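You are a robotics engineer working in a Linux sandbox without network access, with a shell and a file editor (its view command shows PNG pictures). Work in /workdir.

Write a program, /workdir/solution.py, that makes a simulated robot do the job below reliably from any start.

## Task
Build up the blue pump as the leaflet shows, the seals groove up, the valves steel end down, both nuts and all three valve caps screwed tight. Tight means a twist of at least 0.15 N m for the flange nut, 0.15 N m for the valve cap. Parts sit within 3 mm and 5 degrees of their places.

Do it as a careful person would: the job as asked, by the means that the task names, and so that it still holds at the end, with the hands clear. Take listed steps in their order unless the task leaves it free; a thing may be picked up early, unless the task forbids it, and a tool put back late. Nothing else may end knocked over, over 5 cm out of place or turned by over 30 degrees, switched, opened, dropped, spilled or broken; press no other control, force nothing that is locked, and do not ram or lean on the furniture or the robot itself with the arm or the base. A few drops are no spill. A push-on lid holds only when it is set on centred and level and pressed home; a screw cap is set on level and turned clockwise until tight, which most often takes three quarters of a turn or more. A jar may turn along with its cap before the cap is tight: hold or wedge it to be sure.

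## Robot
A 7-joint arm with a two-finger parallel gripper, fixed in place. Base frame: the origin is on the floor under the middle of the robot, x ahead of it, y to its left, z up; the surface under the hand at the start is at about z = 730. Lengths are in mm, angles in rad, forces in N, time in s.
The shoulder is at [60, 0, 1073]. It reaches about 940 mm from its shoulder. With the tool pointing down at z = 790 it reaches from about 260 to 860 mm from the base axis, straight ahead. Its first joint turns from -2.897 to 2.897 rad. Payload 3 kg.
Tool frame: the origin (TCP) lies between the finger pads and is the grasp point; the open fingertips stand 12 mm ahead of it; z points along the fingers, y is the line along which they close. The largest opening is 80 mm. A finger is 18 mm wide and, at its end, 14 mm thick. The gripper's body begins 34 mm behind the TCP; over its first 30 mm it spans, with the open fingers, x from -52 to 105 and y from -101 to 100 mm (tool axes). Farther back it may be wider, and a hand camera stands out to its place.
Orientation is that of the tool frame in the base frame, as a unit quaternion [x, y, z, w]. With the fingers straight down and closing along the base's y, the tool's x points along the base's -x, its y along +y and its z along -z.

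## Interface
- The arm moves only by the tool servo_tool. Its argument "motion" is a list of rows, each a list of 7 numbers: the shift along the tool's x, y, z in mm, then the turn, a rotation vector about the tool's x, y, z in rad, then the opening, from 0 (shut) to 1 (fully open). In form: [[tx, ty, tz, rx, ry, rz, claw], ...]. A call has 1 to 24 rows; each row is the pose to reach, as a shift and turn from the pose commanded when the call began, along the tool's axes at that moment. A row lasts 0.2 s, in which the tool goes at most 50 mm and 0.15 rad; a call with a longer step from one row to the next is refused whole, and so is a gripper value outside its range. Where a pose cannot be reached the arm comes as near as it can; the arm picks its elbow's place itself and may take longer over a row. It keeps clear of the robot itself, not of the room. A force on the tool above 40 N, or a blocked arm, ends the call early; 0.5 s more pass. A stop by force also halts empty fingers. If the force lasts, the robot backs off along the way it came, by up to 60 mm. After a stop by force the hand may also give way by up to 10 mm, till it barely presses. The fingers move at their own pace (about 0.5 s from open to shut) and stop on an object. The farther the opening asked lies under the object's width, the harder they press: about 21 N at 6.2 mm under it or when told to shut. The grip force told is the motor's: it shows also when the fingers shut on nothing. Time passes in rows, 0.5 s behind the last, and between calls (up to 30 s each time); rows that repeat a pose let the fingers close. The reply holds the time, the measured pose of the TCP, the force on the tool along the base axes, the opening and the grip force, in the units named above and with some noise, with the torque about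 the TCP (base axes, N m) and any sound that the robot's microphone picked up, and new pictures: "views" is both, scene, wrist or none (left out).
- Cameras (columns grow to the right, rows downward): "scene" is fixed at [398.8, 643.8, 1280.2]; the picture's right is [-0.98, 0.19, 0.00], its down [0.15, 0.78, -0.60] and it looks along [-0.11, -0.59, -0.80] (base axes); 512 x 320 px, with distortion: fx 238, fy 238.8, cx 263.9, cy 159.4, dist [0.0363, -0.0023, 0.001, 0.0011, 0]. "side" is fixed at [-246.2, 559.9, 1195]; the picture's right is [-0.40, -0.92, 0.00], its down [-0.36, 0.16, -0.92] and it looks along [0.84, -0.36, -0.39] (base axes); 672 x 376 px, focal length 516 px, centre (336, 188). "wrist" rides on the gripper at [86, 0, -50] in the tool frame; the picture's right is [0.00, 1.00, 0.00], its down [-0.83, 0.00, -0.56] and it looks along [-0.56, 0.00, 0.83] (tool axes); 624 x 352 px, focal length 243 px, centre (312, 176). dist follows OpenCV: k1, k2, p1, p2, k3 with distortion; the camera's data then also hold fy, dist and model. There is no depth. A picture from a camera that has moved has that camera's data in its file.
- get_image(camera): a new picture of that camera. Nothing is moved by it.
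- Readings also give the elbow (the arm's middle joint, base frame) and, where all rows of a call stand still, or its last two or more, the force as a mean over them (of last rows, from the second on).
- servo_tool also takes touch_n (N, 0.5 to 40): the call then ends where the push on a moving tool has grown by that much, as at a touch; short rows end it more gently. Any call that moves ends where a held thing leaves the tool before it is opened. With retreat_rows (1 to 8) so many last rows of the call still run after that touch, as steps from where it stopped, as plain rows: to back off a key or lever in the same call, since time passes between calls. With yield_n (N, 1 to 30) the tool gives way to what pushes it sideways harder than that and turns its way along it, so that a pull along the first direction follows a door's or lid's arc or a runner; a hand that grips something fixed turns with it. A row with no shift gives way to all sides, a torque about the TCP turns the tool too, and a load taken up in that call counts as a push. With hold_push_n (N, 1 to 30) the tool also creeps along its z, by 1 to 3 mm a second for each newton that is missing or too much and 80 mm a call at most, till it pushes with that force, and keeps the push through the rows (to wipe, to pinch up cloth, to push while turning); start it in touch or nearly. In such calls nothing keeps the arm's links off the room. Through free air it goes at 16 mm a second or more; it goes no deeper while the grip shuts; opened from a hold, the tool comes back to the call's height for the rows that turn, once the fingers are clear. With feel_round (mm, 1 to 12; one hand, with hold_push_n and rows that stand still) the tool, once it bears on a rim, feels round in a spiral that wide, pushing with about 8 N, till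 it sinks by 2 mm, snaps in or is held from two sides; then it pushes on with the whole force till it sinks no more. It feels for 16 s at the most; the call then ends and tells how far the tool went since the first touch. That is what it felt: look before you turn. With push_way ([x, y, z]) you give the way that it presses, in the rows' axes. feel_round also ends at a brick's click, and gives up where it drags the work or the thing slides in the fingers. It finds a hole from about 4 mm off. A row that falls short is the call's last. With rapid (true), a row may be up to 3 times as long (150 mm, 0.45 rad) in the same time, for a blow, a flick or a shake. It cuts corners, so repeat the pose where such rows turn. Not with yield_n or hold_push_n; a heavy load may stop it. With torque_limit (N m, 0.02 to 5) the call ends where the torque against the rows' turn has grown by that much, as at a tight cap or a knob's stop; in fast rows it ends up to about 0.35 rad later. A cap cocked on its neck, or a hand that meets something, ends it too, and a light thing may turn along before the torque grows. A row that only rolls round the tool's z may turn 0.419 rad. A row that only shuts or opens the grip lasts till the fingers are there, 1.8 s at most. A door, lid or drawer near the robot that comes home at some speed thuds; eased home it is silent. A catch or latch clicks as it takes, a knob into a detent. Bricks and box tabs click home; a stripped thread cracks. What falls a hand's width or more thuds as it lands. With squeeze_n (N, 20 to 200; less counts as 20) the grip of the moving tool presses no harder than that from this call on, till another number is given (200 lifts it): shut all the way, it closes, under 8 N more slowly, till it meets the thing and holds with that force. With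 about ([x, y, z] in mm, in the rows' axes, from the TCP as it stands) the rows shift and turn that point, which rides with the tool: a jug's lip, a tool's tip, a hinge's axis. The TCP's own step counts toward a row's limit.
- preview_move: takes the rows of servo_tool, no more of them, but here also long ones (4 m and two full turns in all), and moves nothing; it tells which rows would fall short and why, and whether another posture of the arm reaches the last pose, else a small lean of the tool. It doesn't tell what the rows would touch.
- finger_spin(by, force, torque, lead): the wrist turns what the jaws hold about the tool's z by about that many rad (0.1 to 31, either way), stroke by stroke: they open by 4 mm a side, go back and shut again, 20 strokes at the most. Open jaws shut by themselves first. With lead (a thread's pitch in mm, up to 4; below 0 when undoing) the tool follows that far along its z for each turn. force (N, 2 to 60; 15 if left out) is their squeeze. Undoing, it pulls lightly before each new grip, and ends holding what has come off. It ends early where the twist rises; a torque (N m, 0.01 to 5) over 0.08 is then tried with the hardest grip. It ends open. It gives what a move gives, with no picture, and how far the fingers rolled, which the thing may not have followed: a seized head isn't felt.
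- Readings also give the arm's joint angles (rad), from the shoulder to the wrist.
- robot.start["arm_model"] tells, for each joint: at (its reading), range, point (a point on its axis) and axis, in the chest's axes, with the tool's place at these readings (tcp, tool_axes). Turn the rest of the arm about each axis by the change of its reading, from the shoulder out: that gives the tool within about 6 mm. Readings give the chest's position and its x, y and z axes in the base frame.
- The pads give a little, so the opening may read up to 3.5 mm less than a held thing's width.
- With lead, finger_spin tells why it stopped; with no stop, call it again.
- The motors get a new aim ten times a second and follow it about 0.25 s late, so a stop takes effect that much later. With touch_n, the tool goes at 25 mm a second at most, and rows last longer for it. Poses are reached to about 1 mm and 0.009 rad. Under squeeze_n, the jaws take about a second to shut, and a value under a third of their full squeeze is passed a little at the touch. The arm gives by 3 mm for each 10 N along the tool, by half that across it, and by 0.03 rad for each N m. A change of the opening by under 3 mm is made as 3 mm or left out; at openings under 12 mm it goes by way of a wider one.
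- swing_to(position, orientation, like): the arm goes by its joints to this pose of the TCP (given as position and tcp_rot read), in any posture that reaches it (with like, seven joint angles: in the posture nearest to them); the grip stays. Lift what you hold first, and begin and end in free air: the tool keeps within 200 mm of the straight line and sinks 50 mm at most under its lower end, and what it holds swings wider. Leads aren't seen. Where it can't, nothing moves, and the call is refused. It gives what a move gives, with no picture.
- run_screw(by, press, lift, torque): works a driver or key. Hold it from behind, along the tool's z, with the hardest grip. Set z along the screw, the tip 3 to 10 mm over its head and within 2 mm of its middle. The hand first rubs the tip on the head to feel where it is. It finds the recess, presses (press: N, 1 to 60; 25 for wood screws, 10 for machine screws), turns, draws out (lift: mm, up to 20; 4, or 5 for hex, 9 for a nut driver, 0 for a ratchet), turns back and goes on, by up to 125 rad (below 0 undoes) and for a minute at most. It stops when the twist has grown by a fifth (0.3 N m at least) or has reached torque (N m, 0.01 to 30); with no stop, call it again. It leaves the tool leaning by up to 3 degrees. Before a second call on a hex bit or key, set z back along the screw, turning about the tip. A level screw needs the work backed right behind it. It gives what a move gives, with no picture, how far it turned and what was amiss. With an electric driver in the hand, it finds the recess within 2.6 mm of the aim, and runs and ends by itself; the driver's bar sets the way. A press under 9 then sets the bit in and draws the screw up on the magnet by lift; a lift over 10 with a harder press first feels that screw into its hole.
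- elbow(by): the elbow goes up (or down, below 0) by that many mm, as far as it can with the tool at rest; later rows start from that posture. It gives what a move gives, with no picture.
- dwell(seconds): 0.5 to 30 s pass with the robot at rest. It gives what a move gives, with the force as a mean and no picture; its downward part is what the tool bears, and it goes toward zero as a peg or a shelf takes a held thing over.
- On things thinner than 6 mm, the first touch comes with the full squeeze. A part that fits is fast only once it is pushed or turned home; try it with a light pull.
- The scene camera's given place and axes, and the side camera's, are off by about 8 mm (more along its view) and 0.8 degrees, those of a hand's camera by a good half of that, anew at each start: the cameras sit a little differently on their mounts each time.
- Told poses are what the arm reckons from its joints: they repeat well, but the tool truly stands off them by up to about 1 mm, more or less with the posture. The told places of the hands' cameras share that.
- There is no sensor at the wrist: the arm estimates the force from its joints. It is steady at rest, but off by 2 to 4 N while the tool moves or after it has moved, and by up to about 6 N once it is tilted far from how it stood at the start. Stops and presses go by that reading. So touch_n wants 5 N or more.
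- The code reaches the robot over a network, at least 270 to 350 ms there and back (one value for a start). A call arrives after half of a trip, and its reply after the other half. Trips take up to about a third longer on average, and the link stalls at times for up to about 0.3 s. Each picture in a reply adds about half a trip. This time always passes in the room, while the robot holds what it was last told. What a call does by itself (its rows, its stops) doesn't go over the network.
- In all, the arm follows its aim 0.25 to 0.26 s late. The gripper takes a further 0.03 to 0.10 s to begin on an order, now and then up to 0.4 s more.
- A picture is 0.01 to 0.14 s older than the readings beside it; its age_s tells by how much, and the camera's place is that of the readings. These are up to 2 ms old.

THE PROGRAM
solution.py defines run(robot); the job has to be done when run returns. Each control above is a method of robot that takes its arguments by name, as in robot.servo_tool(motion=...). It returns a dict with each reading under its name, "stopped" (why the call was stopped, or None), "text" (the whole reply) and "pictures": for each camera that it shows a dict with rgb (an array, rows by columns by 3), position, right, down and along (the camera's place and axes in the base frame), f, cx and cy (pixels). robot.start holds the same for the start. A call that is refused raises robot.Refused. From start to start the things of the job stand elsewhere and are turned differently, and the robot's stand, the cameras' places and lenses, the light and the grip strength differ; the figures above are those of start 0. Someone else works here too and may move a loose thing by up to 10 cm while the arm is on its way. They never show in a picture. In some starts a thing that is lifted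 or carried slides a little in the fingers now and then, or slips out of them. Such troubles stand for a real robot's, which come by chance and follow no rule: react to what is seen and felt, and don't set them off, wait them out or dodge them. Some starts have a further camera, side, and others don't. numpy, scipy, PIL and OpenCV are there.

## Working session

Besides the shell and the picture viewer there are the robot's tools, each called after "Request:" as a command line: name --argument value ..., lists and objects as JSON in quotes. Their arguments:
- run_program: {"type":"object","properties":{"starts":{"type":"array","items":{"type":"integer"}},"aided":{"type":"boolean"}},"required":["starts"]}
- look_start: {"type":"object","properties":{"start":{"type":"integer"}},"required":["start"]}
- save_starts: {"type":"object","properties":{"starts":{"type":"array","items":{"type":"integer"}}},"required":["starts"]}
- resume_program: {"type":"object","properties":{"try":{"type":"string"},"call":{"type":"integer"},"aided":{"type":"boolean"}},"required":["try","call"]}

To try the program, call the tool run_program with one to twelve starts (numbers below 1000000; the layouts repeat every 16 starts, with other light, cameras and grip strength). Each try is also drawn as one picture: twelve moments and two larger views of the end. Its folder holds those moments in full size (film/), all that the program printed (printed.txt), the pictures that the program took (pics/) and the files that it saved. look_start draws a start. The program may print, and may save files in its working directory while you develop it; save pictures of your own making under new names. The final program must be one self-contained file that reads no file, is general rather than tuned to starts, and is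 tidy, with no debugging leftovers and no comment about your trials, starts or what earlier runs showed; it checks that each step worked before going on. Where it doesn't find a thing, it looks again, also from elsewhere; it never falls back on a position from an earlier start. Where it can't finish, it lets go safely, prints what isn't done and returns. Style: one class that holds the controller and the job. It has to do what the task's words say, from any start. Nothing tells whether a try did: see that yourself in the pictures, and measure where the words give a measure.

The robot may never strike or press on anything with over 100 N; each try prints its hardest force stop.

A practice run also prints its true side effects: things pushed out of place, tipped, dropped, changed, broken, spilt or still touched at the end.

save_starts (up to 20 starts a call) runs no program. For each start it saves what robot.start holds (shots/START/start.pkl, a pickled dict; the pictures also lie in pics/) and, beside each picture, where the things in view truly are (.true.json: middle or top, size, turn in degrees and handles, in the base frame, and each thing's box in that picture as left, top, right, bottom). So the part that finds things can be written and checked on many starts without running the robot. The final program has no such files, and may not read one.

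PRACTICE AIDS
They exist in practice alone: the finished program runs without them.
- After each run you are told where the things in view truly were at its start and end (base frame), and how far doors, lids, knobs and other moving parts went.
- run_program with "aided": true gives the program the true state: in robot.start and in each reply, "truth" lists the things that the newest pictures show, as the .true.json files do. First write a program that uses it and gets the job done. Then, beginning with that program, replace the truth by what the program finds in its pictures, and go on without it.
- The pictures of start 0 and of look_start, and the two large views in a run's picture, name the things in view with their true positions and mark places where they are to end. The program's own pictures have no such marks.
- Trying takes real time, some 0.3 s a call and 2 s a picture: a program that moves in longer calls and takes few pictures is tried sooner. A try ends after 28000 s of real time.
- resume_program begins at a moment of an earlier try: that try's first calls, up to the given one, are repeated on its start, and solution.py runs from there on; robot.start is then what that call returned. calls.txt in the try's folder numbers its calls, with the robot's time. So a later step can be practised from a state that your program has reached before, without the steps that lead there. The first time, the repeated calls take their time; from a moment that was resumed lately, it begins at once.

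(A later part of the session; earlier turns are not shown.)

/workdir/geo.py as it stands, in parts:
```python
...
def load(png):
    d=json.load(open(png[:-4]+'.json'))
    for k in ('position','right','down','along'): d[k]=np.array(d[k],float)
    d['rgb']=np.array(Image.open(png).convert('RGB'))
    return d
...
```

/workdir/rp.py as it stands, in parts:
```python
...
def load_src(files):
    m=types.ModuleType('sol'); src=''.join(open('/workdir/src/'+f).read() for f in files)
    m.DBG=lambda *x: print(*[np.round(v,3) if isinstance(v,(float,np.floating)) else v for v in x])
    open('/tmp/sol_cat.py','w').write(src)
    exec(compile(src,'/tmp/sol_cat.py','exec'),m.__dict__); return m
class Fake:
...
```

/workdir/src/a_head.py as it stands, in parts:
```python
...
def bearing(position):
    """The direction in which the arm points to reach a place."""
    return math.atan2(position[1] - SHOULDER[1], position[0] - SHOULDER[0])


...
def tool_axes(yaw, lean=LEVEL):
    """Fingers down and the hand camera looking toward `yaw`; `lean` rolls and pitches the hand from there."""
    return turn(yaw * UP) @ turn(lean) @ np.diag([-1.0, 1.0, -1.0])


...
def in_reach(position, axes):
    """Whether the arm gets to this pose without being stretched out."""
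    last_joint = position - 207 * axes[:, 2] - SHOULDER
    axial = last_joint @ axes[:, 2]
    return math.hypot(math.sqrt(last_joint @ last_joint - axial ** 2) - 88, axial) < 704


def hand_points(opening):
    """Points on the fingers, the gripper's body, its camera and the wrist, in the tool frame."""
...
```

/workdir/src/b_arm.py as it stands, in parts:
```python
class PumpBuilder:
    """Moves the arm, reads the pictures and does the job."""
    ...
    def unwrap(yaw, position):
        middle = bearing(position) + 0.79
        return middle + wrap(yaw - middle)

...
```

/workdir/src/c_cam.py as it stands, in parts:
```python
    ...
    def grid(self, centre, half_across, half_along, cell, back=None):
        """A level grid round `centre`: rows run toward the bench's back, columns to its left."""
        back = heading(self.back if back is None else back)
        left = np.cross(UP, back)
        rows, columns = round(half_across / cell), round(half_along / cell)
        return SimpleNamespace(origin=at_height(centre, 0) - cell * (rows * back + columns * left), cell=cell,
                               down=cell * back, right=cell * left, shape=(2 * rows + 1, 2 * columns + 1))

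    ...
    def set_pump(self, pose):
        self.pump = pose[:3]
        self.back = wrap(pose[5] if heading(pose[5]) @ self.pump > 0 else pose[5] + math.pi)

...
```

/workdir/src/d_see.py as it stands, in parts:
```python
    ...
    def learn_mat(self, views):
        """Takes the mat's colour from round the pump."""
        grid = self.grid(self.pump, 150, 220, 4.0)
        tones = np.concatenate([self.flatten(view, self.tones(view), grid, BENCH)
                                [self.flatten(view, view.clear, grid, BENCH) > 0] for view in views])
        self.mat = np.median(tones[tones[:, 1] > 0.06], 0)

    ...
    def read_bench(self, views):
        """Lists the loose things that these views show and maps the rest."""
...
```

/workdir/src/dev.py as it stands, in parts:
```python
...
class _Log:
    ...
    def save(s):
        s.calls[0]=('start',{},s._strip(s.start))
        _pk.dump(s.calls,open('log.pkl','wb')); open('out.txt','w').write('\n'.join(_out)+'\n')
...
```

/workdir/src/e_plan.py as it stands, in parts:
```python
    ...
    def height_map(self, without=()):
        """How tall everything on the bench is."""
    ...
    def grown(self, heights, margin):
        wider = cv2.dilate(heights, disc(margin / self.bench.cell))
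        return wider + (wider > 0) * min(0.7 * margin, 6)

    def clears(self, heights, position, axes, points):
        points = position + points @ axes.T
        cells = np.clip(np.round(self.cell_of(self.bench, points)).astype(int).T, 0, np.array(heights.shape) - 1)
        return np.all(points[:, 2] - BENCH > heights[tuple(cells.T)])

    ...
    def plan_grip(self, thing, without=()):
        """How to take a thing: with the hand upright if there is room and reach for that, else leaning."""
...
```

```bash
cd /workdir && cat runs/024_start1/out.txt | grep -v -e '^   travel' | cut -c1-200 | sed 's/stopped in row/r/; s/the force on the tool changed.*e //' | head -230
```

```text
guess [576. -14. 730.] [596.69 -72.58 713.83  -0.     0.01  -0.01] 0.9
calib 2 [595.07 -69.62 730.     0.     0.    -0.  ] 0.88 [  0.48   1.86 -15.    -0.     0.01  -0.    -0.  ]
calib [594.92 -69.59 730.     0.     0.     0.  ] 0.84 [ -0.04   2.2  -15.36  -0.     0.01  -0.01  -0.  ]
head 0.62 [ 483.89 -129.19  730.      0.      0.     -0.18] 0.89
things [('seal', [397.1, -12.6], np.float64(1.86)), ('retainer', [400.0, 222.0], np.float64(1.85)), ('dowel', [471.1, 7.0], np.float64(1.97)), ('unknown thing', [477.1, -227.7], 1.35), ('cap', [489.1,
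pick 59 dowel [571.58 180.34] yaw 0.96 [0 0 0] 11.5
  refind dowel [4. 0.] str 0.09 share 0.0 true [521.0, 177.0, 736.0] yaw 81.0 tilt 0 z [730.0, 742.0] yaw 0.0 est [575.58 180.34]
head 0.62 [ 484.03 -129.12  730.      0.      0.     -0.18] 0.85
things [('seal', [397.2, -12.2], np.float64(1.92)), ('retainer', [399.9, 221.6], np.float64(1.81)), ('cap', [469.1, 317.1], np.float64(1.37)), ('dowel', [471.3, 7.2], np.float64(1.92)), ('cap', [489.0
pick 89 dowel [521.43 177.41] yaw 1.13 [0 0 0] 12
  refind dowel [-0.01 -0.51] str 0.76 share 0.97 true [521.0, 177.0, 736.0] yaw 81.0 tilt 0 z [730.0, 742.0] yaw 0.0 est [521.43 176.9 ]
  down [0.27 0.4  0.  ] 
  refind dowel [ 0.02 -0.05] str 0.61 share 0.82 true [521.0, 177.0, 736.0] yaw 81.0 tilt 0 z [730.0, 742.0] yaw 0.0 est [521.45 176.86]
  shut [-0.15 -0.26 -0.8 ] 14.0 40.3 
  inhand shut #102 w 14.0 f 40.3 tool [-0.25  0.43  7.2 ] tilt 0 yaw 81.0
  inhand hover #107 w 14.0 f 40.3 tool [0.  0.4 7.3] tilt 0 yaw 106.0 refit [ 0.17 -0.07] -0.07 0.83
  sink 0.6  [ 2.8 -4.8  2.1] 14.0
FITTED dowel -92.0 site [ 595.04 -161.59] true [595.0, -162.0, 800.0] yaw 107.0 tilt 0 z [794.0, 806.0] t 162.2
pick 114 dowel [471.33   7.2 ] yaw 5.67 [0 0 0] 11.5
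  refind dowel [-0.38 -0.57] str 0.8 share 0.93 true [471.0, 7.0, 736.0] yaw -151.0 tilt 0 z [730.0, 742.0] yaw 0.0 est [470.95   6.63]
  down [ 0.05 -0.23  0.1 ] 
  refind dowel [ 0.23 -0.91] str 0.61 share 0.65 true [471.0, 7.0, 736.0] yaw -151.0 tilt 0 z [730.0, 742.0] yaw 0.0 est [471.17   5.72]
  shut [ 0.53 -0.02  0.3 ] 14.0 39.4 
  inhand shut #130 w 14.0 f 39.4 tool [ 0.75 -0.15  8.3 ] tilt 0 yaw -151.0
  inhand hover #135 w 14.0 f 39.7 tool [0.99 0.31 7.5 ] tilt 0 yaw -26.0 refit [0.3  0.02] 0.14 0.87
  sink -0.1  [ 0.9 -1.9  3.1] 14.0
FITTED dowel 92.0 site [594.8   22.41] true [595.0, 22.0, 800.0] yaw -26.0 tilt 0 z [794.0, 806.0] t 207.2
pick 142 retainer [399.88 221.57] yaw 1.4 [0 0 0] 12
  refind retainer [ 0.08 -0.32] str 0.76 share 0.94 true [400.0, 221.0, 735.0] yaw -44.0 tilt 0 z [730.0, 740.0] yaw 0.0 est [399.96 221.25]
  down [0.34 0.05 0.1 ] 
  refind retainer [0.11 0.14] str 0.76 share 0.94 true [400.0, 221.0, 735.0] yaw -44.0 tilt 0 z [730.0, 740.0] yaw 0.0 est [400.07 221.39]
  shut [0.13 0.01 0.2 ] 31.0 40.2 
  inhand shut #152 w 31.0 f 40.2 tool [0.43 0.13 9.2 ] tilt 0 yaw -44.0
  inhand hover #157 w 31.0 f 39.8 tool [0.07 0.7  8.9 ] tilt 0 yaw -34.0 refit [0.03 0.12] -0.12 0.75
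  sink -0.6  [ 0.8 -1.3  0.1] 31.0
  press 0.4  [-0.8 -1.8  6.5]
FITTED retainer -50.0 site [ 594.98 -119.59] true [595.0, -120.0, 799.0] yaw -34.0 tilt 0 z [794.0, 804.0] t 248.6
pick 168 retainer [684.9   78.84] yaw 1.31 [0 0 0] 12
  refind retainer [0.12 0.07] str 0.81 share 0.99 true [685.0, 79.0, 735.0] yaw 40.0 tilt 0 z [730.0, 740.0] yaw 0.0 est [685.02  78.9 ]
  down [ 0.48 -0.   -0.1 ] 
  refind retainer [0.18 0.37] str 0.73 share 0.9 true [685.0, 79.0, 735.0] yaw 40.0 tilt 0 z [730.0, 740.0] yaw 0.0 est [685.2   79.27]
  shut [-0.5  -0.07 -0.4 ] 31.0 39.7 
  inhand shut #181 w 31.0 f 39.7 tool [ 0.11 -0.3   8.6 ] tilt 0 yaw 39.0
  inhand hover #186 w 31.0 f 39.6 tool [-0.5   0.05  8.9 ] tilt 0 yaw 55.0 refit [-0.15  0.23] 0.01 0.67
  sink -0.2  [ 1.1 -3.7  1.1] 31.0
  press 0.5  [-0.4 -1.1  4.3]
FITTED retainer 0.0 site [594.92 -69.59] true [595.0, -70.0, 799.0] yaw 55.0 tilt 0 z [794.0, 804.0] t 292.2
pick 197 retainer [491.36  95.12] yaw 1.57 [0 0 0] 12
  refind retainer [-0.08 -0.93] str 0.81 share 0.9 true [492.0, 94.0, 735.0] yaw -165.0 tilt 0 z [730.0, 740.0] yaw 0.0 est [491.28  94.19]
  down [ 0.32  0.71 -0.5 ] 
  refind retainer [ 0.3  -0.12] str 0.75 share 0.93 true [492.0, 94.0, 735.0] yaw -165.0 tilt 0 z [730.0, 740.0] yaw 0.0 est [491.58  94.07]
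  shut [-0.28  0.23 -0.7 ] 30.5 39.9 
  inhand shut #212 w 30.5 f 39.9 tool [0.33 0.36 8.3 ] tilt 0 yaw -165.0
  inhand hover #217 w 30.5 f 40.2 tool [-0.19  0.39  8.3 ] tilt 1 yaw -165.0 refit [0.09 0.12] 0.03 0.64
  sink -0.4  [ 1.  -2.5  0.7] 30.5
  press 0.6  [-2.7 -2.   6.9]
FITTED retainer 50.0 site [594.85 -19.59] true [595.0, -20.0, 799.0] yaw -165.0 tilt 0 z [794.0, 804.0] t 337.2
pick 228 seal [617.48 194.44] yaw 1.13 [0 0 0] 12
  refind seal [0.29 0.53] str 0.76 share 0.97 true [618.0, 194.0, 734.0] yaw 13.0 tilt 0 z [730.0, 738.0] yaw 0.0 est [617.78 194.97]
  down [-0.18  0.53 -0.1 ] 
  refind seal [ 0.11 -0.12] str 0.64 share 0.79 true [618.0, 194.0, 734.0] yaw 13.0 tilt 0 z [730.0, 738.0] yaw 0.0 est [617.89 194.85]
  !! 242 [618.3, 194.9, 743.7] 26.0 r 5: the held thing left the tool; the commanded pose is 
  shut [0.41 0.05 0.2 ] 26.0 2.0 
  inhand shut #244 w 26.0 f 2.0 tool [ 0.96 -0.09  8.7 ] tilt 2 yaw 13.0
  inhand hover #249 w 26.0 f 1.5 tool [0.49 0.39 8.  ] tilt 3 yaw 38.0 refit [-0.02 -0.04] -0.05 0.75
  sink 4.9 r 10: the force on the tool [-1.1 -1.6  2.2] 26.0
  sink 1.8  [-2.4 -1.8  5.4] 26.2
  press -0.2  [-2.2 -1.4  6.1]
  !! 258 [595.2, -119.6, 823.8] 20.2 r 2: the force on the tool passed its limit at 40 N (the 
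  push -0.2 r 2: the force on the tool  [-2.1 -1.9  6.5]
FITTED seal -50.0 site [ 594.98 -119.59] true [595.0, -120.0, 808.0] yaw 33.0 tilt 0 z [804.0, 812.0] t 386.7
pick 261 seal [397.22 -12.22] yaw 0.17 [0 0 0] 12
  refind seal [-0.4  -0.57] str 0.8 share 0.94 true [397.0, -13.0, 734.0] yaw -1.0 tilt 0 z [730.0, 738.0] yaw 0.0 est [396.81 -12.78]
  down [0.39 0.68 0.2 ] 
  refind seal [-0.06 -0.15] str 0.7 share 0.93 true [397.0, -13.0, 734.0] yaw -1.0 tilt 0 z [730.0, 738.0] yaw 0.0 est [396.75 -12.93]
  !! 272 [396.4, -12.7, 744.1] 23.8 r 4: the held thing left the tool; the commanded pose is 
  shut [-0.35  0.23  0.7 ] 26.2 1.1 
  inhand shut #274 w 26.2 f 1.1 tool [-0.54 -0.42 10.2 ] tilt 0 yaw -1.0
  inhand hover #279 w 26.2 f 1.5 tool [-0.46  0.49 10.1 ] tilt 0 yaw 79.0 refit [-0.01  0.23] 0.00 0.66
  sink 1.1  [-1.2 -1.8  3.8] 26.2
  press -0.2  [-0.2 -1.8  7. ]
  push -1.7  [-2.8 -0.7 19.2]
FITTED seal 0.0 site [594.92 -69.59] true [595.0, -70.0, 808.0] yaw 84.0 tilt 0 z [804.0, 812.0] t 442.7
pick 299 seal [712.13 252.59] yaw 2.79 [0 0 0] 8.5
  refind seal [ 0.41 -0.08] str 0.8 share 0.81 true [713.0, 252.0, 734.0] yaw 155.0 tilt 0 z [730.0, 738.0] yaw 0.0 est [712.54 252.51]
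  down [-0.14 -0.21  0.3 ] 
  refind seal [-1.19  0.23] str 0.77 share 0.65 true [713.0, 252.0, 734.0] yaw 155.0 tilt 0 z [730.0, 738.0] yaw 0.0 est [711.35 252.74]
  !! 313 [711.2, 253.3, 743.1] 24.0 r 3: the held thing left the tool; the commanded pose is 
  shut [-0.15  0.56 -0.2 ] 26.5 1.6 
  inhand shut #315 w 26.5 f 1.6 tool [ 1.79 -0.36  9.3 ] tilt 0 yaw 155.0
  inhand hover #320 w 26.5 f 1.3 tool [1.56 0.76 9.81] tilt 0 yaw 85.0 refit [-0.03  0.03] 0.03 0.71
  sink 0.9  [-0.9 -2.6  3.7] 26.5
  press 15.0 r 4: the force on the tool  [ 0.3 -3.2 -0.3]
  push -1.9  [-4.8 -1.  17.7]
FITTED seal 50.0 site [594.85 -19.59] true [595.0, -20.0, 808.0] yaw 87.0 tilt 0 z [804.0, 812.0] t 493.3
pick 334 head [ 484.03 -129.12] yaw 1.39 [-0.17  0.    0.  ] 10
  refind head [-0.53 -0.21] str 1.0 share 0.82 true [484.0, -130.0, 755.0] yaw 79.0 tilt 0 z [730.0, 779.0] yaw -10.51 est [ 483.51 -129.33]
  down [-0.11  0.23  0.2 ] 
  !! 345 [483.0, -129.0, 777.3] 46.8 r 1: the force on the tool passed its limit at 40 N (the 
  shut [-0.51  0.33  0.3 ] 46.8 40.4 r 1: the force on the tool passed its
  inhand shut #346 w 46.8 f 40.4 tool [ 0.55  1.58 22.35] tilt 0 yaw 80.0
aside 348 [472.92 -69.75 730.  ] 70.0 1.57 12
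  inhand aside #352 w 46.0 f 39.9 tool [ 0.24  2.02 22.98] tilt 2 yaw 90.0
pick 356 head [473.1 -69.8] yaw 1.57 [0 0 0] 10
  refind head [1.77 0.37] str 1.0 share 0.79 true [475.0, -70.0, 755.0] yaw 90.0 tilt 0 z [730.0, 779.0] yaw 0.13 est [474.87 -69.43]
  down [ 0.13 -0.27  0.1 ] 
  shut [ 0.13 -0.17  0.3 ] 47.2 40.5 
  inhand shut #369 w 47.2 f 40.5 tool [ 0.4  -0.05 16.3 ] tilt 0 yaw 90.0
  inhand hover #374 w 47.2 f 40.1 tool [ 0.45 -0.3  16.8 ] tilt 0 yaw 91.0 refit [0.02 0.33] -0.06 0.28
  sink 0.5  [ 0.9 -1.7 -3.8] 47.2
  push 794.3
FITTED head 0 site [594.92 -69.59] true [595.0, -70.0, 819.0] yaw 90.0 tilt 0 z [794.0, 843.0] t 569.0
pick 385 nut [ 773.83 -240.52] yaw 0.35 [0 0 0] 10
  refind nut [ 0.66 -0.89] str 0.85 share 0.89 true [775.0, -242.0, 737.0] yaw -50.0 tilt 0 z [730.0, 744.0] yaw 9.58 est [ 774.49 -241.41]
  down [ 0.31 -0.09  0.5 ] 
  refind nut [ 0.45 -0.13] str 0.83 share 0.91 true [775.0, -242.0, 737.0] yaw -50.0 tilt 0 z [730.0, 744.0] yaw 8.28 est [ 774.94 -241.54]
  shut [-0.14  0.04  0.5 ] 16.5 39.9 
  inhand shut #399 w 16.5 f 39.9 tool [-0.32  0.41 10.5 ] tilt 0 yaw -39.0
  inhand hover #404 w 16.5 f 39.5 tool [-1.19 -0.21  9.8 ] tilt 0 yaw 31.0 refit [ 0.04 -0.1 ] 0.33 0.78
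  set 852.3
  spin [ 595.3 -161.7  866. ] 12.01  26.2
  spin [ 594.9 -161.7  864.1] 12.01  26.5
  spin [ 594.8 -161.6  862. ] 12.01  26.5
  spin [ 595.2 -161.9  861.8] 1.55 the twist at the wrist rose to the torque asked for 26.5
FITTED nut -92.0 site [ 595.04 -161.59] true [595.0, -162.0, 850.0] yaw 15.0 tilt 0 z [843.0, 857.0] t 751.1
pick 413 nut [705.95  -9.26] yaw 2.62 [0 0 0] 0
  refind nut [-0.53 -0.16] str 0.81 share 0.7 true [705.0, -10.0, 737.0] yaw -148.0 tilt 0 z [730.0, 744.0] yaw 30.7 est [705.42  -9.42]
  down [-0.52  0.12 -0.7 ] 
  refind nut [-0.22 -0.02] str 0.78 share 0.66 true [705.0, -10.0, 737.0] yaw -148.0 tilt 0 z [730.0, 744.0] yaw 30.99 est [705.19  -9.43]
  shut [-0.29  0.13 -0.6 ] 16.2 39.7 
  inhand shut #425 w 16.2 f 39.7 tool [0.46 0.51 9.4 ] tilt 0 yaw -149.0
  inhand hover #430 w 16.2 f 40.4 tool [ 1.33 -0.33  9.3 ] tilt 0 yaw 151.0 refit [-0.08  0.08] 0.24 0.78
  set 852.1
  spin [594.7  22.7 865.7] 12.01  26.2
  spin [595.3  22.  862.2] 12.01  26.5
  spin [595.1  22.  858.7] 12.01  26.5
  spin [595.6  21.6 858.7] 1.8 the twist at the wrist rose to the torque asked for 26.5
FITTED nut 92.0 site [594.8   22.41] true [595.0, 22.0, 850.0] yaw 136.0 tilt 0 z [843.0, 857.0] t 935.1
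pick 438 valve [ 637.42 -317.17] yaw 0.7 [0 0 0] 12
  refind valve [ 0.15 -0.91] str 0.65 share 0.83 true [637.0, -318.0, 742.0] yaw -132.0 tilt 0 z [730.0, 754.0] yaw 0.0 est [ 637.57 -318.09]
  down [-0.27 -0.41  0.3 ] 
  refind valve [1.2  0.97] str 0.42 share 0.54 true [637.0, -318.0, 742.0] yaw -132.0 tilt 0 z [730.0, 754.0] yaw 0.0 est [ 638.77 -317.12]
things [('cap', [489.0, -273.5], np.float64(1.78)), ('stray jet', [535.5, 251.3], np.float64(1.55)), ('cap', [609.4, -254.3], np.float64(1.78)), ('stray jet', [609.5, 250.4], np.float64(1.55)), ('unkn
pick 472 valve [ 661.22 -227.28] yaw 6.11 [0 0 0] 12
  !! sound 472 heard: thud
  refind valve [ 0.05 -0.79] str 0.61 share 0.79 true [662.0, -228.0, 742.0] yaw -175.0 tilt 0 z [730.0, 754.0] yaw 0.0 est [ 661.27 -228.06]
  down [-0.17  0.26  0.2 ] 
  refind valve [ 1.01 -0.27] str 0.51 share 0.75 true [662.0, -228.0, 742.0] yaw -175.0 tilt 0 z [730.0, 754.0] yaw 0.0 est [ 662.28 -228.34]
  shut [0.32 0.44 0.  ] 14.8 39.9 
  inhand shut #491 w 14.8 f 39.9 tool [ 0.63 -0.27 15.  ] tilt 0 yaw -175.0
  inhand hover #496 w 14.8 f 40.4 tool [ 0.42  0.16 14.8 ] tilt 0 yaw -75.0 refit [ 0.18 -0.02] 0.04 0.58
  sink -0.1  [-0.1  0.2  1.4] 14.8
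  press 0.3  [-0.2 -0.9  6.2]
FITTED valve -50.0 site [ 594.98 -119.59] true [595.0, -120.0, 839.0] yaw -75.0 tilt 0 z [827.0, 851.0] t 1034.3
pick 506 valve [ 705.43 -165.77] yaw 2.53 [0 0 0] 12
  refind valve [-0.77  0.46] str 0.62 share 0.54 true [706.0, -166.0, 742.0] yaw -68.0 tilt 0 z [730.0, 754.0] yaw 0.0 est [ 704.66 -165.3 ]
  down [0.34 0.2  0.3 ] 
  refind valve [ 0.45 -0.23] str 0.59 share 0.65 true [706.0, -166.0, 742.0] yaw -68.0 tilt 0 z [730.0, 754.0] yaw 0.0 est [ 705.11 -165.53]
  shut [-0.21  0.53  0.1 ] 14.8 40.3 
  inhand shut #516 w 14.8 f 40.3 tool [ 1.49  0.12 15.1 ] tilt 0 yaw -68.0
  inhand hover #521 w 14.8 f 40.2 tool [ 1.6   0.65 15.3 ] tilt 0 yaw -122.0 refit [-0.   -0.11] 0.01 0.67
  sink 6.4 r 9: the force on the tool  [ 0.5 -2.7  1.2] 14.8
  sink 6.2 r 4: the force on the tool  [ 0.6 -2.9  0.8] 14.8
  feel -1.8 : [0.1, 0.4, -7.7]
chest posit r 6: it sank and bears agai
  press 0.2  [-2.8 -0.6  5.9]
FITTED valve 0.0 site [594.92 -69.59] true [595.0, -70.0, 839.0] yaw -123.0 tilt 0 z [827.0, 851.0] t 1082.2
things [('cap', [489.0, -273.1], np.float64(1.79)), ('stray jet', [535.5, 250.3], np.float64(1.55)), ('cap', [609.0, -254.2], np.float64(1.88)), ('stray jet', [609.5, 250.4], np.float64(1.55)), ('cap'
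things [('retainer', [466.5, 317.5], np.float64(1.36)), ('cap', [488.9, -273.2], np.float64(1.86)), ('stray jet', [534.5, 251.3], np.float64(1.55)), ('cap', [608.8, -254.1], np.float64(1.78)), ('stray
things [('cap', [488.9, -273.5], np.float64(1.78)), ('stray jet', [535.5, 250.3], np.float64(1.55)), ('cap', [609.5, -253.9], np.float64(1.82)), ('stray jet', [609.5, 250.4], np.float64(1.55)), ('cap'
pick 619 valve [ 697.18 -272.27] yaw 0.35 [0 0 0] 12
  refind valve [5.23 1.06] str 0.35 share 0.38 true [701.0, -275.0, 738.0] yaw 51.0 tilt 90 z [729.0, 747.0] yaw 0.0 est [ 702.41 -271.21]
things [('cap', [489.0, -273.0], np.float64(1.82)), ('stray jet', [535.5, 250.3], np.float64(1.55)), ('cap', [608.8, -254.0], np.float64(1.91)), ('stray jet', [609.5, 250.4], np.float64(1.55)), ('cap'
things [('cap', [489.0, -273.2], np.float64(1.8)), ('stray jet', [535.5, 251.3], np.float64(1.55)), ('cap', [608.9, -253.9], np.float64(1.8)), ('stray jet', [609.5, 250.4], np.float64(1.55)), ('unknow
wall 1638.16 cpu 17.95
```

View /workdir/runs/024_start1/film.png

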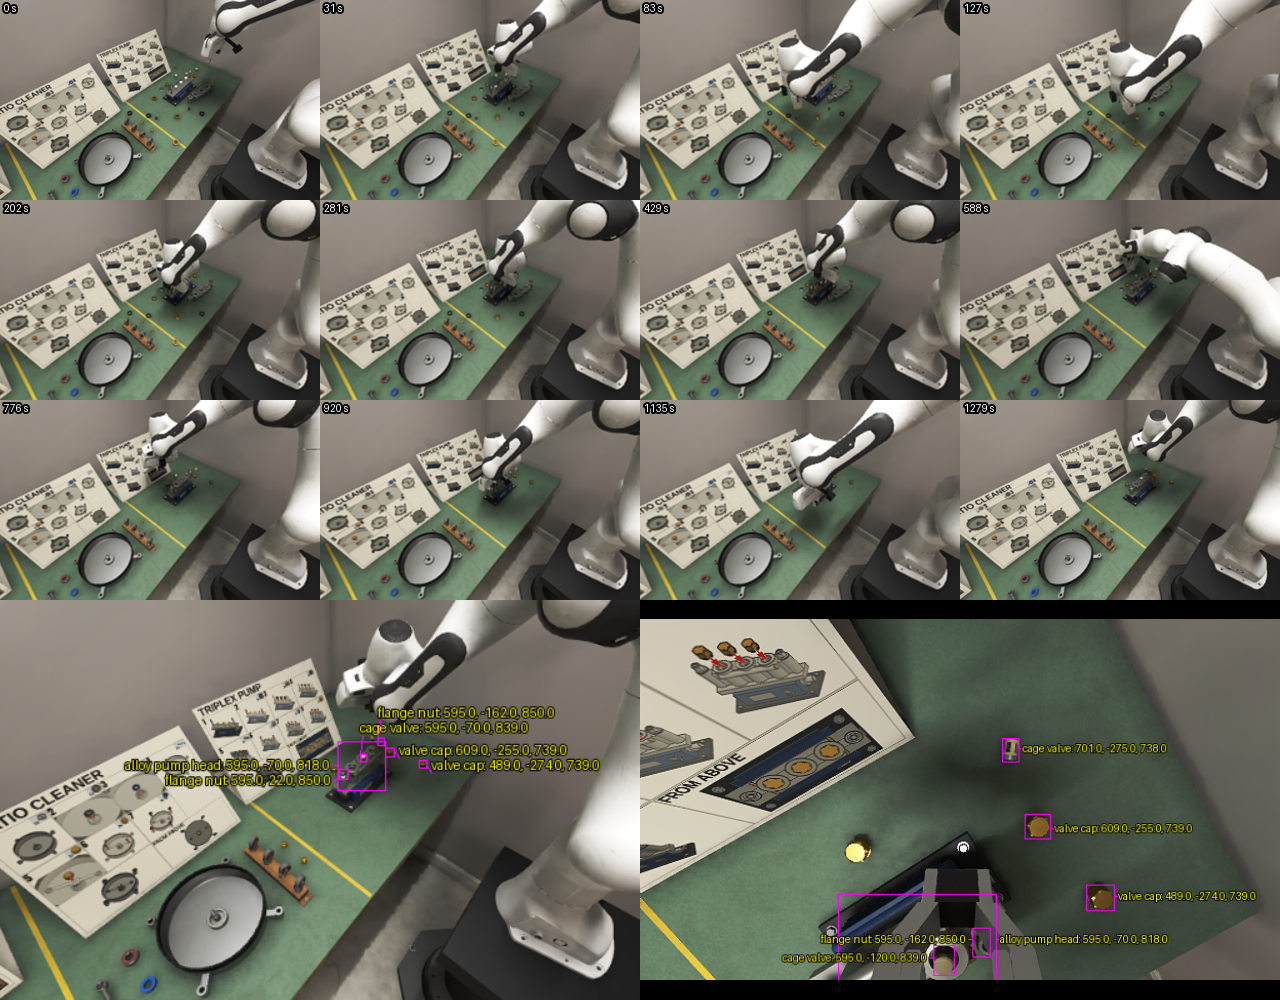

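```bash
cd /workdir && cat > crops.py <<'EOF'
"""crops.py run call1 call2 ... -> v/a.png (centre crops of wrist pictures taken at those call numbers)"""
from rp import *
f=Fake(sys.argv[1]); ims=[]
for c in sys.argv[2:]:
    sh=min([x for x in f.shots if x[0]=='wrist'],key=lambda x:abs(x[5]-int(c)))
    im=Image.open(sh[1]).convert('RGB').crop((212,120,412,300)).resize((400,360),Image.LANCZOS)
    im=(255*(np.array(im)/255.)**0.7).astype(np.uint8); cv2.putText(im,str(sh[5]),(4,16),0,.6,(255,255,0),1); ims.append(im)
while len(ims)%4: ims.append(0*ims[0])
Image.fromarray(np.vstack([np.hstack(ims[i:i+4]) for i in range(0,len(ims),4)])).save('v/a.png')
EOF
python3 crops.py runs/024_start1 107 157 249 374 404 496 442 511 102 152 244 491
```

```text
(no output)
```

View /workdir/v/a.png

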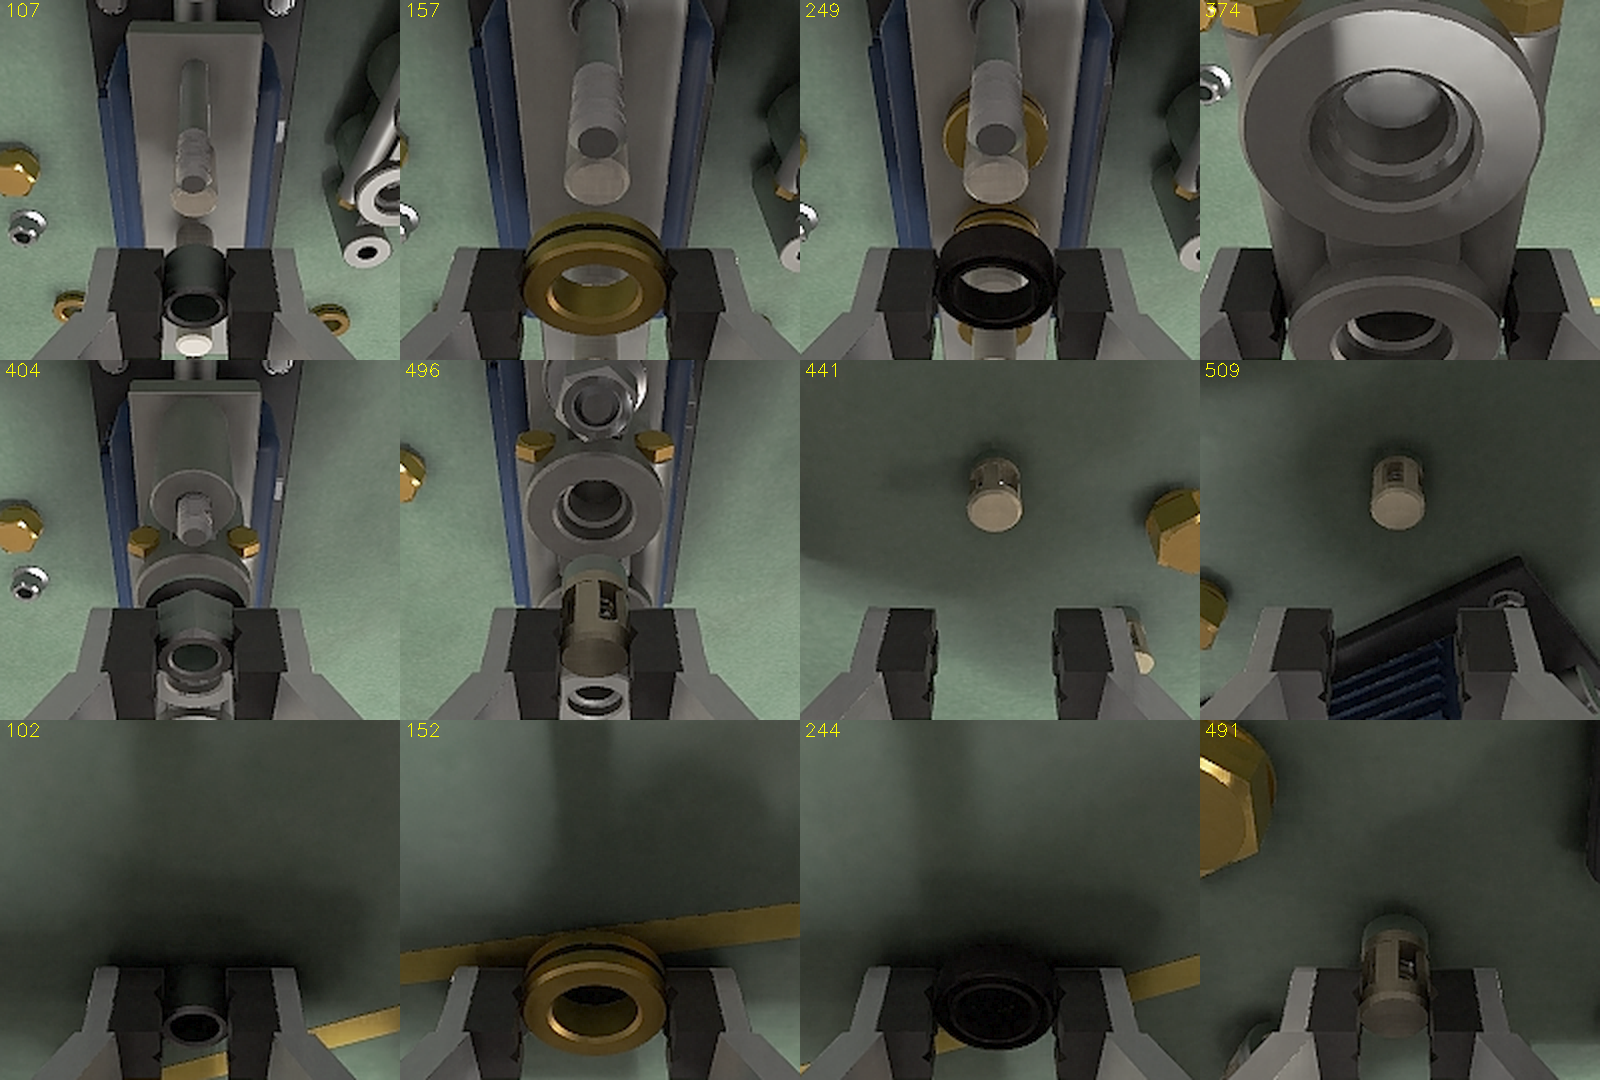

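```bash
cd /workdir && cat > mkmaps.py <<'EOF'
from rp import *
S=load_src(['a_head.py','b_arm.py','c_cam.py','d_see.py','e_plan.py']); S.DBG=lambda *a:None
D=pickle.load(open('v/ds.pkl','rb')); M={}
for s in list(D):
    d=D.pop(s)
    job=S.PumpBuilder(Fake(d['run'])); job.set_pump(d['pose']); job.mount=d['mount']
    V=d['views'][1:7]+d['views'][15:]
    job.learn_mat(V[:6]); job.bench=job.grid(job.pump,350,440,2.0)
    job.read_bench(V)
    M[s]=dict(pose=d['pose'],fixed=job.fixed,bare=job.bare,things=[(t.kind.name,t.place,t.yaw,getattr(t,'score',2)) for t in job.things],run=d['run'],truth=d['truth'])
    NM={'flange nut':'nut','valve cap':'cap'}
    e=[]
    for x in d['truth']:
        if x['name'] in NM:
            th=min(job.things,key=lambda t:np.hypot(*(t.place-x['centre'])[:2])); e.append(round((np.degrees(th.yaw)-x['yaw']+30)%60-30))
    print(s,'hex yaw err',e,'min score',round(min(t.score for t in job.things if t.kind.grip_width and t.kind is not S.HEAD),2))
pickle.dump(M,open('v/maps.pkl','wb'))
EOF
python3 mkmaps.py
cat > t15.py <<'EOF'
from rp import *
S=load_src(['a_head.py','b_arm.py','c_cam.py','d_see.py','e_plan.py','f_job.py']); S.DBG=lambda *a:None
M=pickle.load(open('v/maps.pkl','rb'))
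K={k.name:k for k in (S.DOWEL,S.RETAINER,S.SEAL,S.HEAD,S.NUT,S.VALVE,S.CAP,S.JET,S.UNKNOWN)}
def mk(s):
    m=M[s]; job=S.PumpBuilder(Fake(m['run'])); job.set_pump(m['pose']); job.bench=job.grid(job.pump,350,440,2.0); job.fixed=m['fixed']; job.bare=m['bare']
    job.things=[types.SimpleNamespace(kind=K[n],place=p,yaw=y,score=sc) for n,p,y,sc in m['things']]
    return job
if __name__=='__main__':
  for s,k in ((2,S.RETAINER),(10,S.NUT)):
    job=mk(s)
    if k is S.NUT: job.head_on=True; job.things=[t for t in job.things if t.kind not in (S.DOWEL,S.RETAINER,S.SEAL,S.HEAD)]
    else: job.things=[t for t in job.things if t.kind is not S.DOWEL]
    for th in job.things:
        if th.kind is k and not job.plan_grip(th):
            print(s,th.place,'bearing',S.bearing(th.place),'back',job.back,'r',np.hypot(*(th.place-S.SHOULDER)[:2]))
            room=job.grown(job.height_map([th]),2); op=k.grip_width+13; pts=S.hand_points(op); res=[]
            for roll in np.arange(-.4,.41,.08):
              for pitch in np.arange(-.8,.81,.1):
                lean=np.array([roll,pitch,0]); h=max(k.grip_height,1.5-(pts@S.tool_axes(0,lean).T)[:,2].min())
                for yaw in np.radians(np.arange(0,360,5)):
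                    ax=S.tool_axes(yaw,lean); p=th.place+h*S.UP
                    if S.in_reach(p,ax) and job.clears(room,p,ax,pts): res.append((round(abs(roll)*4+abs(pitch),2),round(roll,2),round(pitch,1),round(job.unwrap(yaw,p)-S.bearing(p),2),round(h,1)))
            print(len(res),[tuple(map(float,r)) for r in sorted(res)[:14]])
EOF
python3 t15.py
```

```text
0 hex yaw err [-3, 1, 0, 1] min score 1.69
1 hex yaw err [-9, -2, 2, 1] min score 1.67
2 hex yaw err [1, 1, -6, 0] min score 1.52
3 hex yaw err [0, 3, 1, 4] min score 1.58
4 hex yaw err [-2, -2, 3, -1] min score 1.57
5 hex yaw err [6, 0, 0, 1, -2] min score 1.52
6 hex yaw err [4, 1, -2, 1] min score 1.58
7 hex yaw err [-4, 0, -1, -2] min score 1.56
8 hex yaw err [2, -3, 2, -5] min score 1.53
9 hex yaw err [-2, -4, 1, -7] min score 1.61
10 hex yaw err [4, -3, 0, 2] min score 1.64
11 hex yaw err [0, -3, 2, 1] min score 1.71
12 hex yaw err [3, 9, 1, 1] min score 1.58
13 hex yaw err [0, -1, 0, -1, 1] min score 1.75
14 hex yaw err [3, -2, 1, 2] min score 1.58
15 hex yaw err [2, 3, 2, -3] min score 1.64
2 [ 496.225 -522.743  730.   ] bearing -0.875375160400102 back -0.7894499222752347 r 680.8470287171506
251 [(0.4, 0.0, 0.4, 0.09, 16.1), (0.4, 0.0, 0.4, 0.18, 16.1), (0.4, 0.0, 0.4, 0.44, 16.1), (0.42, -0.08, -0.1, 3.41, 17.2), (0.42, -0.08, -0.1, 3.49, 17.2), (0.42, -0.08, -0.1, 3.58, 17.2), (0.42, -0.08, -0.1, 3.67, 17.2), (0.42, 0.08, -0.1, 2.97, 17.2), (0.42, 0.08, -0.1, 3.06, 17.2), (0.72, -0.08, 0.4, 0.0, 18.8), (0.72, -0.08, 0.4, 0.09, 18.8), (0.72, -0.08, 0.4, 0.18, 18.8), (0.72, -0.08, 0.4, 0.26, 18.8), (0.72, 0.08, 0.4, 0.0, 18.8)]
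2 [ 720.956 -527.534  730.   ] bearing -0.6736041558664542 back -0.7894499222752347 r 845.6687847859233
500 [(0.6, 0.0, -0.6, -0.72, 26.5), (0.6, 0.0, -0.6, -0.64, 26.5), (0.6, 0.0, -0.6, -0.55, 26.5), (0.6, 0.0, -0.6, -0.46, 26.5), (0.6, 0.0, 0.6, 2.51, 16.5), (0.6, 0.0, 0.6, 2.59, 16.5), (0.7, 0.0, -0.7, -0.72, 37.9), (0.7, 0.0, -0.7, -0.64, 37.9), (0.7, 0.0, -0.7, -0.55, 37.9), (0.7, 0.0, -0.7, -0.46, 37.9), (0.7, 0.0, -0.7, -0.37, 37.9), (0.7, 0.0, 0.7, 2.51, 16.5), (0.7, 0.0, 0.7, 2.59, 16.5), (0.7, 0.0, 0.7, 2.68, 16.5)]
10 [ 742.898 -458.589  730.   ] bearing -0.5913647554067679 back -0.0003897254047982024 r 822.5890980166482
26 [(1.28, 0.32, -0.0, -1.24, 21.9), (1.28, 0.32, -0.0, -1.15, 21.9), (1.28, 0.32, -0.0, -1.07, 21.9), (1.38, 0.32, -0.1, -1.15, 22.7), (1.38, 0.32, 0.1, -1.33, 22.7), (1.38, 0.32, 0.1, -1.24, 22.7), (1.38, 0.32, 0.1, -1.15, 22.7), (1.48, 0.32, 0.2, -1.33, 23.3), (1.6, -0.4, -0.0, 1.38, 23.7), (1.6, 0.4, -0.0, -1.24, 23.7), (1.6, 0.4, -0.0, -1.15, 23.7), (1.6, 0.4, -0.0, -1.07, 23.7), (1.6, 0.4, -0.0, -0.98, 23.7), (1.7, 0.4, -0.1, -1.15, 24.5)]
```

```bash
cd /workdir && cat > t16.py <<'EOF'
from rp import *
S=load_src(['a_head.py'])
from scipy.spatial.transform import Rotation as R
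out=[]
for s,cam in ((0,'scene'),(0,'side'),(5,'scene'),(10,'scene')):
    st=pickle.load(open(f'shots/{s}/start.pkl','rb'))
    if cam not in st['pictures']: continue
    p=st['pictures'][cam]; ax=R.from_quat(st['tcp_rot']).as_matrix()
    P=np.array(st['position'])+S.hand_points(80)@ax.T
    c=(P-p['position'])@np.stack([p[k] for k in('right','down','along')],1)
    K=np.array([[p['f'],0,p['cx']],[0,p.get('fy',p['f']),p['cy']],[0,0,1.]])
    px=cv2.projectPoints(c,np.zeros(3),np.zeros(3),K,np.array(p.get('dist',[0.]*5),float))[0][:,0]
    m=(px.min(0)+px.max(0))/2; h=int((px.max(0)-px.min(0)).max()/2+15); z=420/(2*h)
    im=np.array(Image.fromarray(p['rgb']).crop((int(m[0])-h,int(m[1])-h,int(m[0])+h,int(m[1])+h)).resize((420,420),Image.LANCZOS)); im2=im.copy()
    for q in (px-(m.astype(int)-h))*z: cv2.circle(im2,(int(q[0]),int(q[1])),1,(255,0,0),-1)
    out.append(np.vstack([im,im2]))
Image.fromarray(np.hstack(out)).save('v/a.png')
EOF
python3 t16.py
```

```text
(no output)
```

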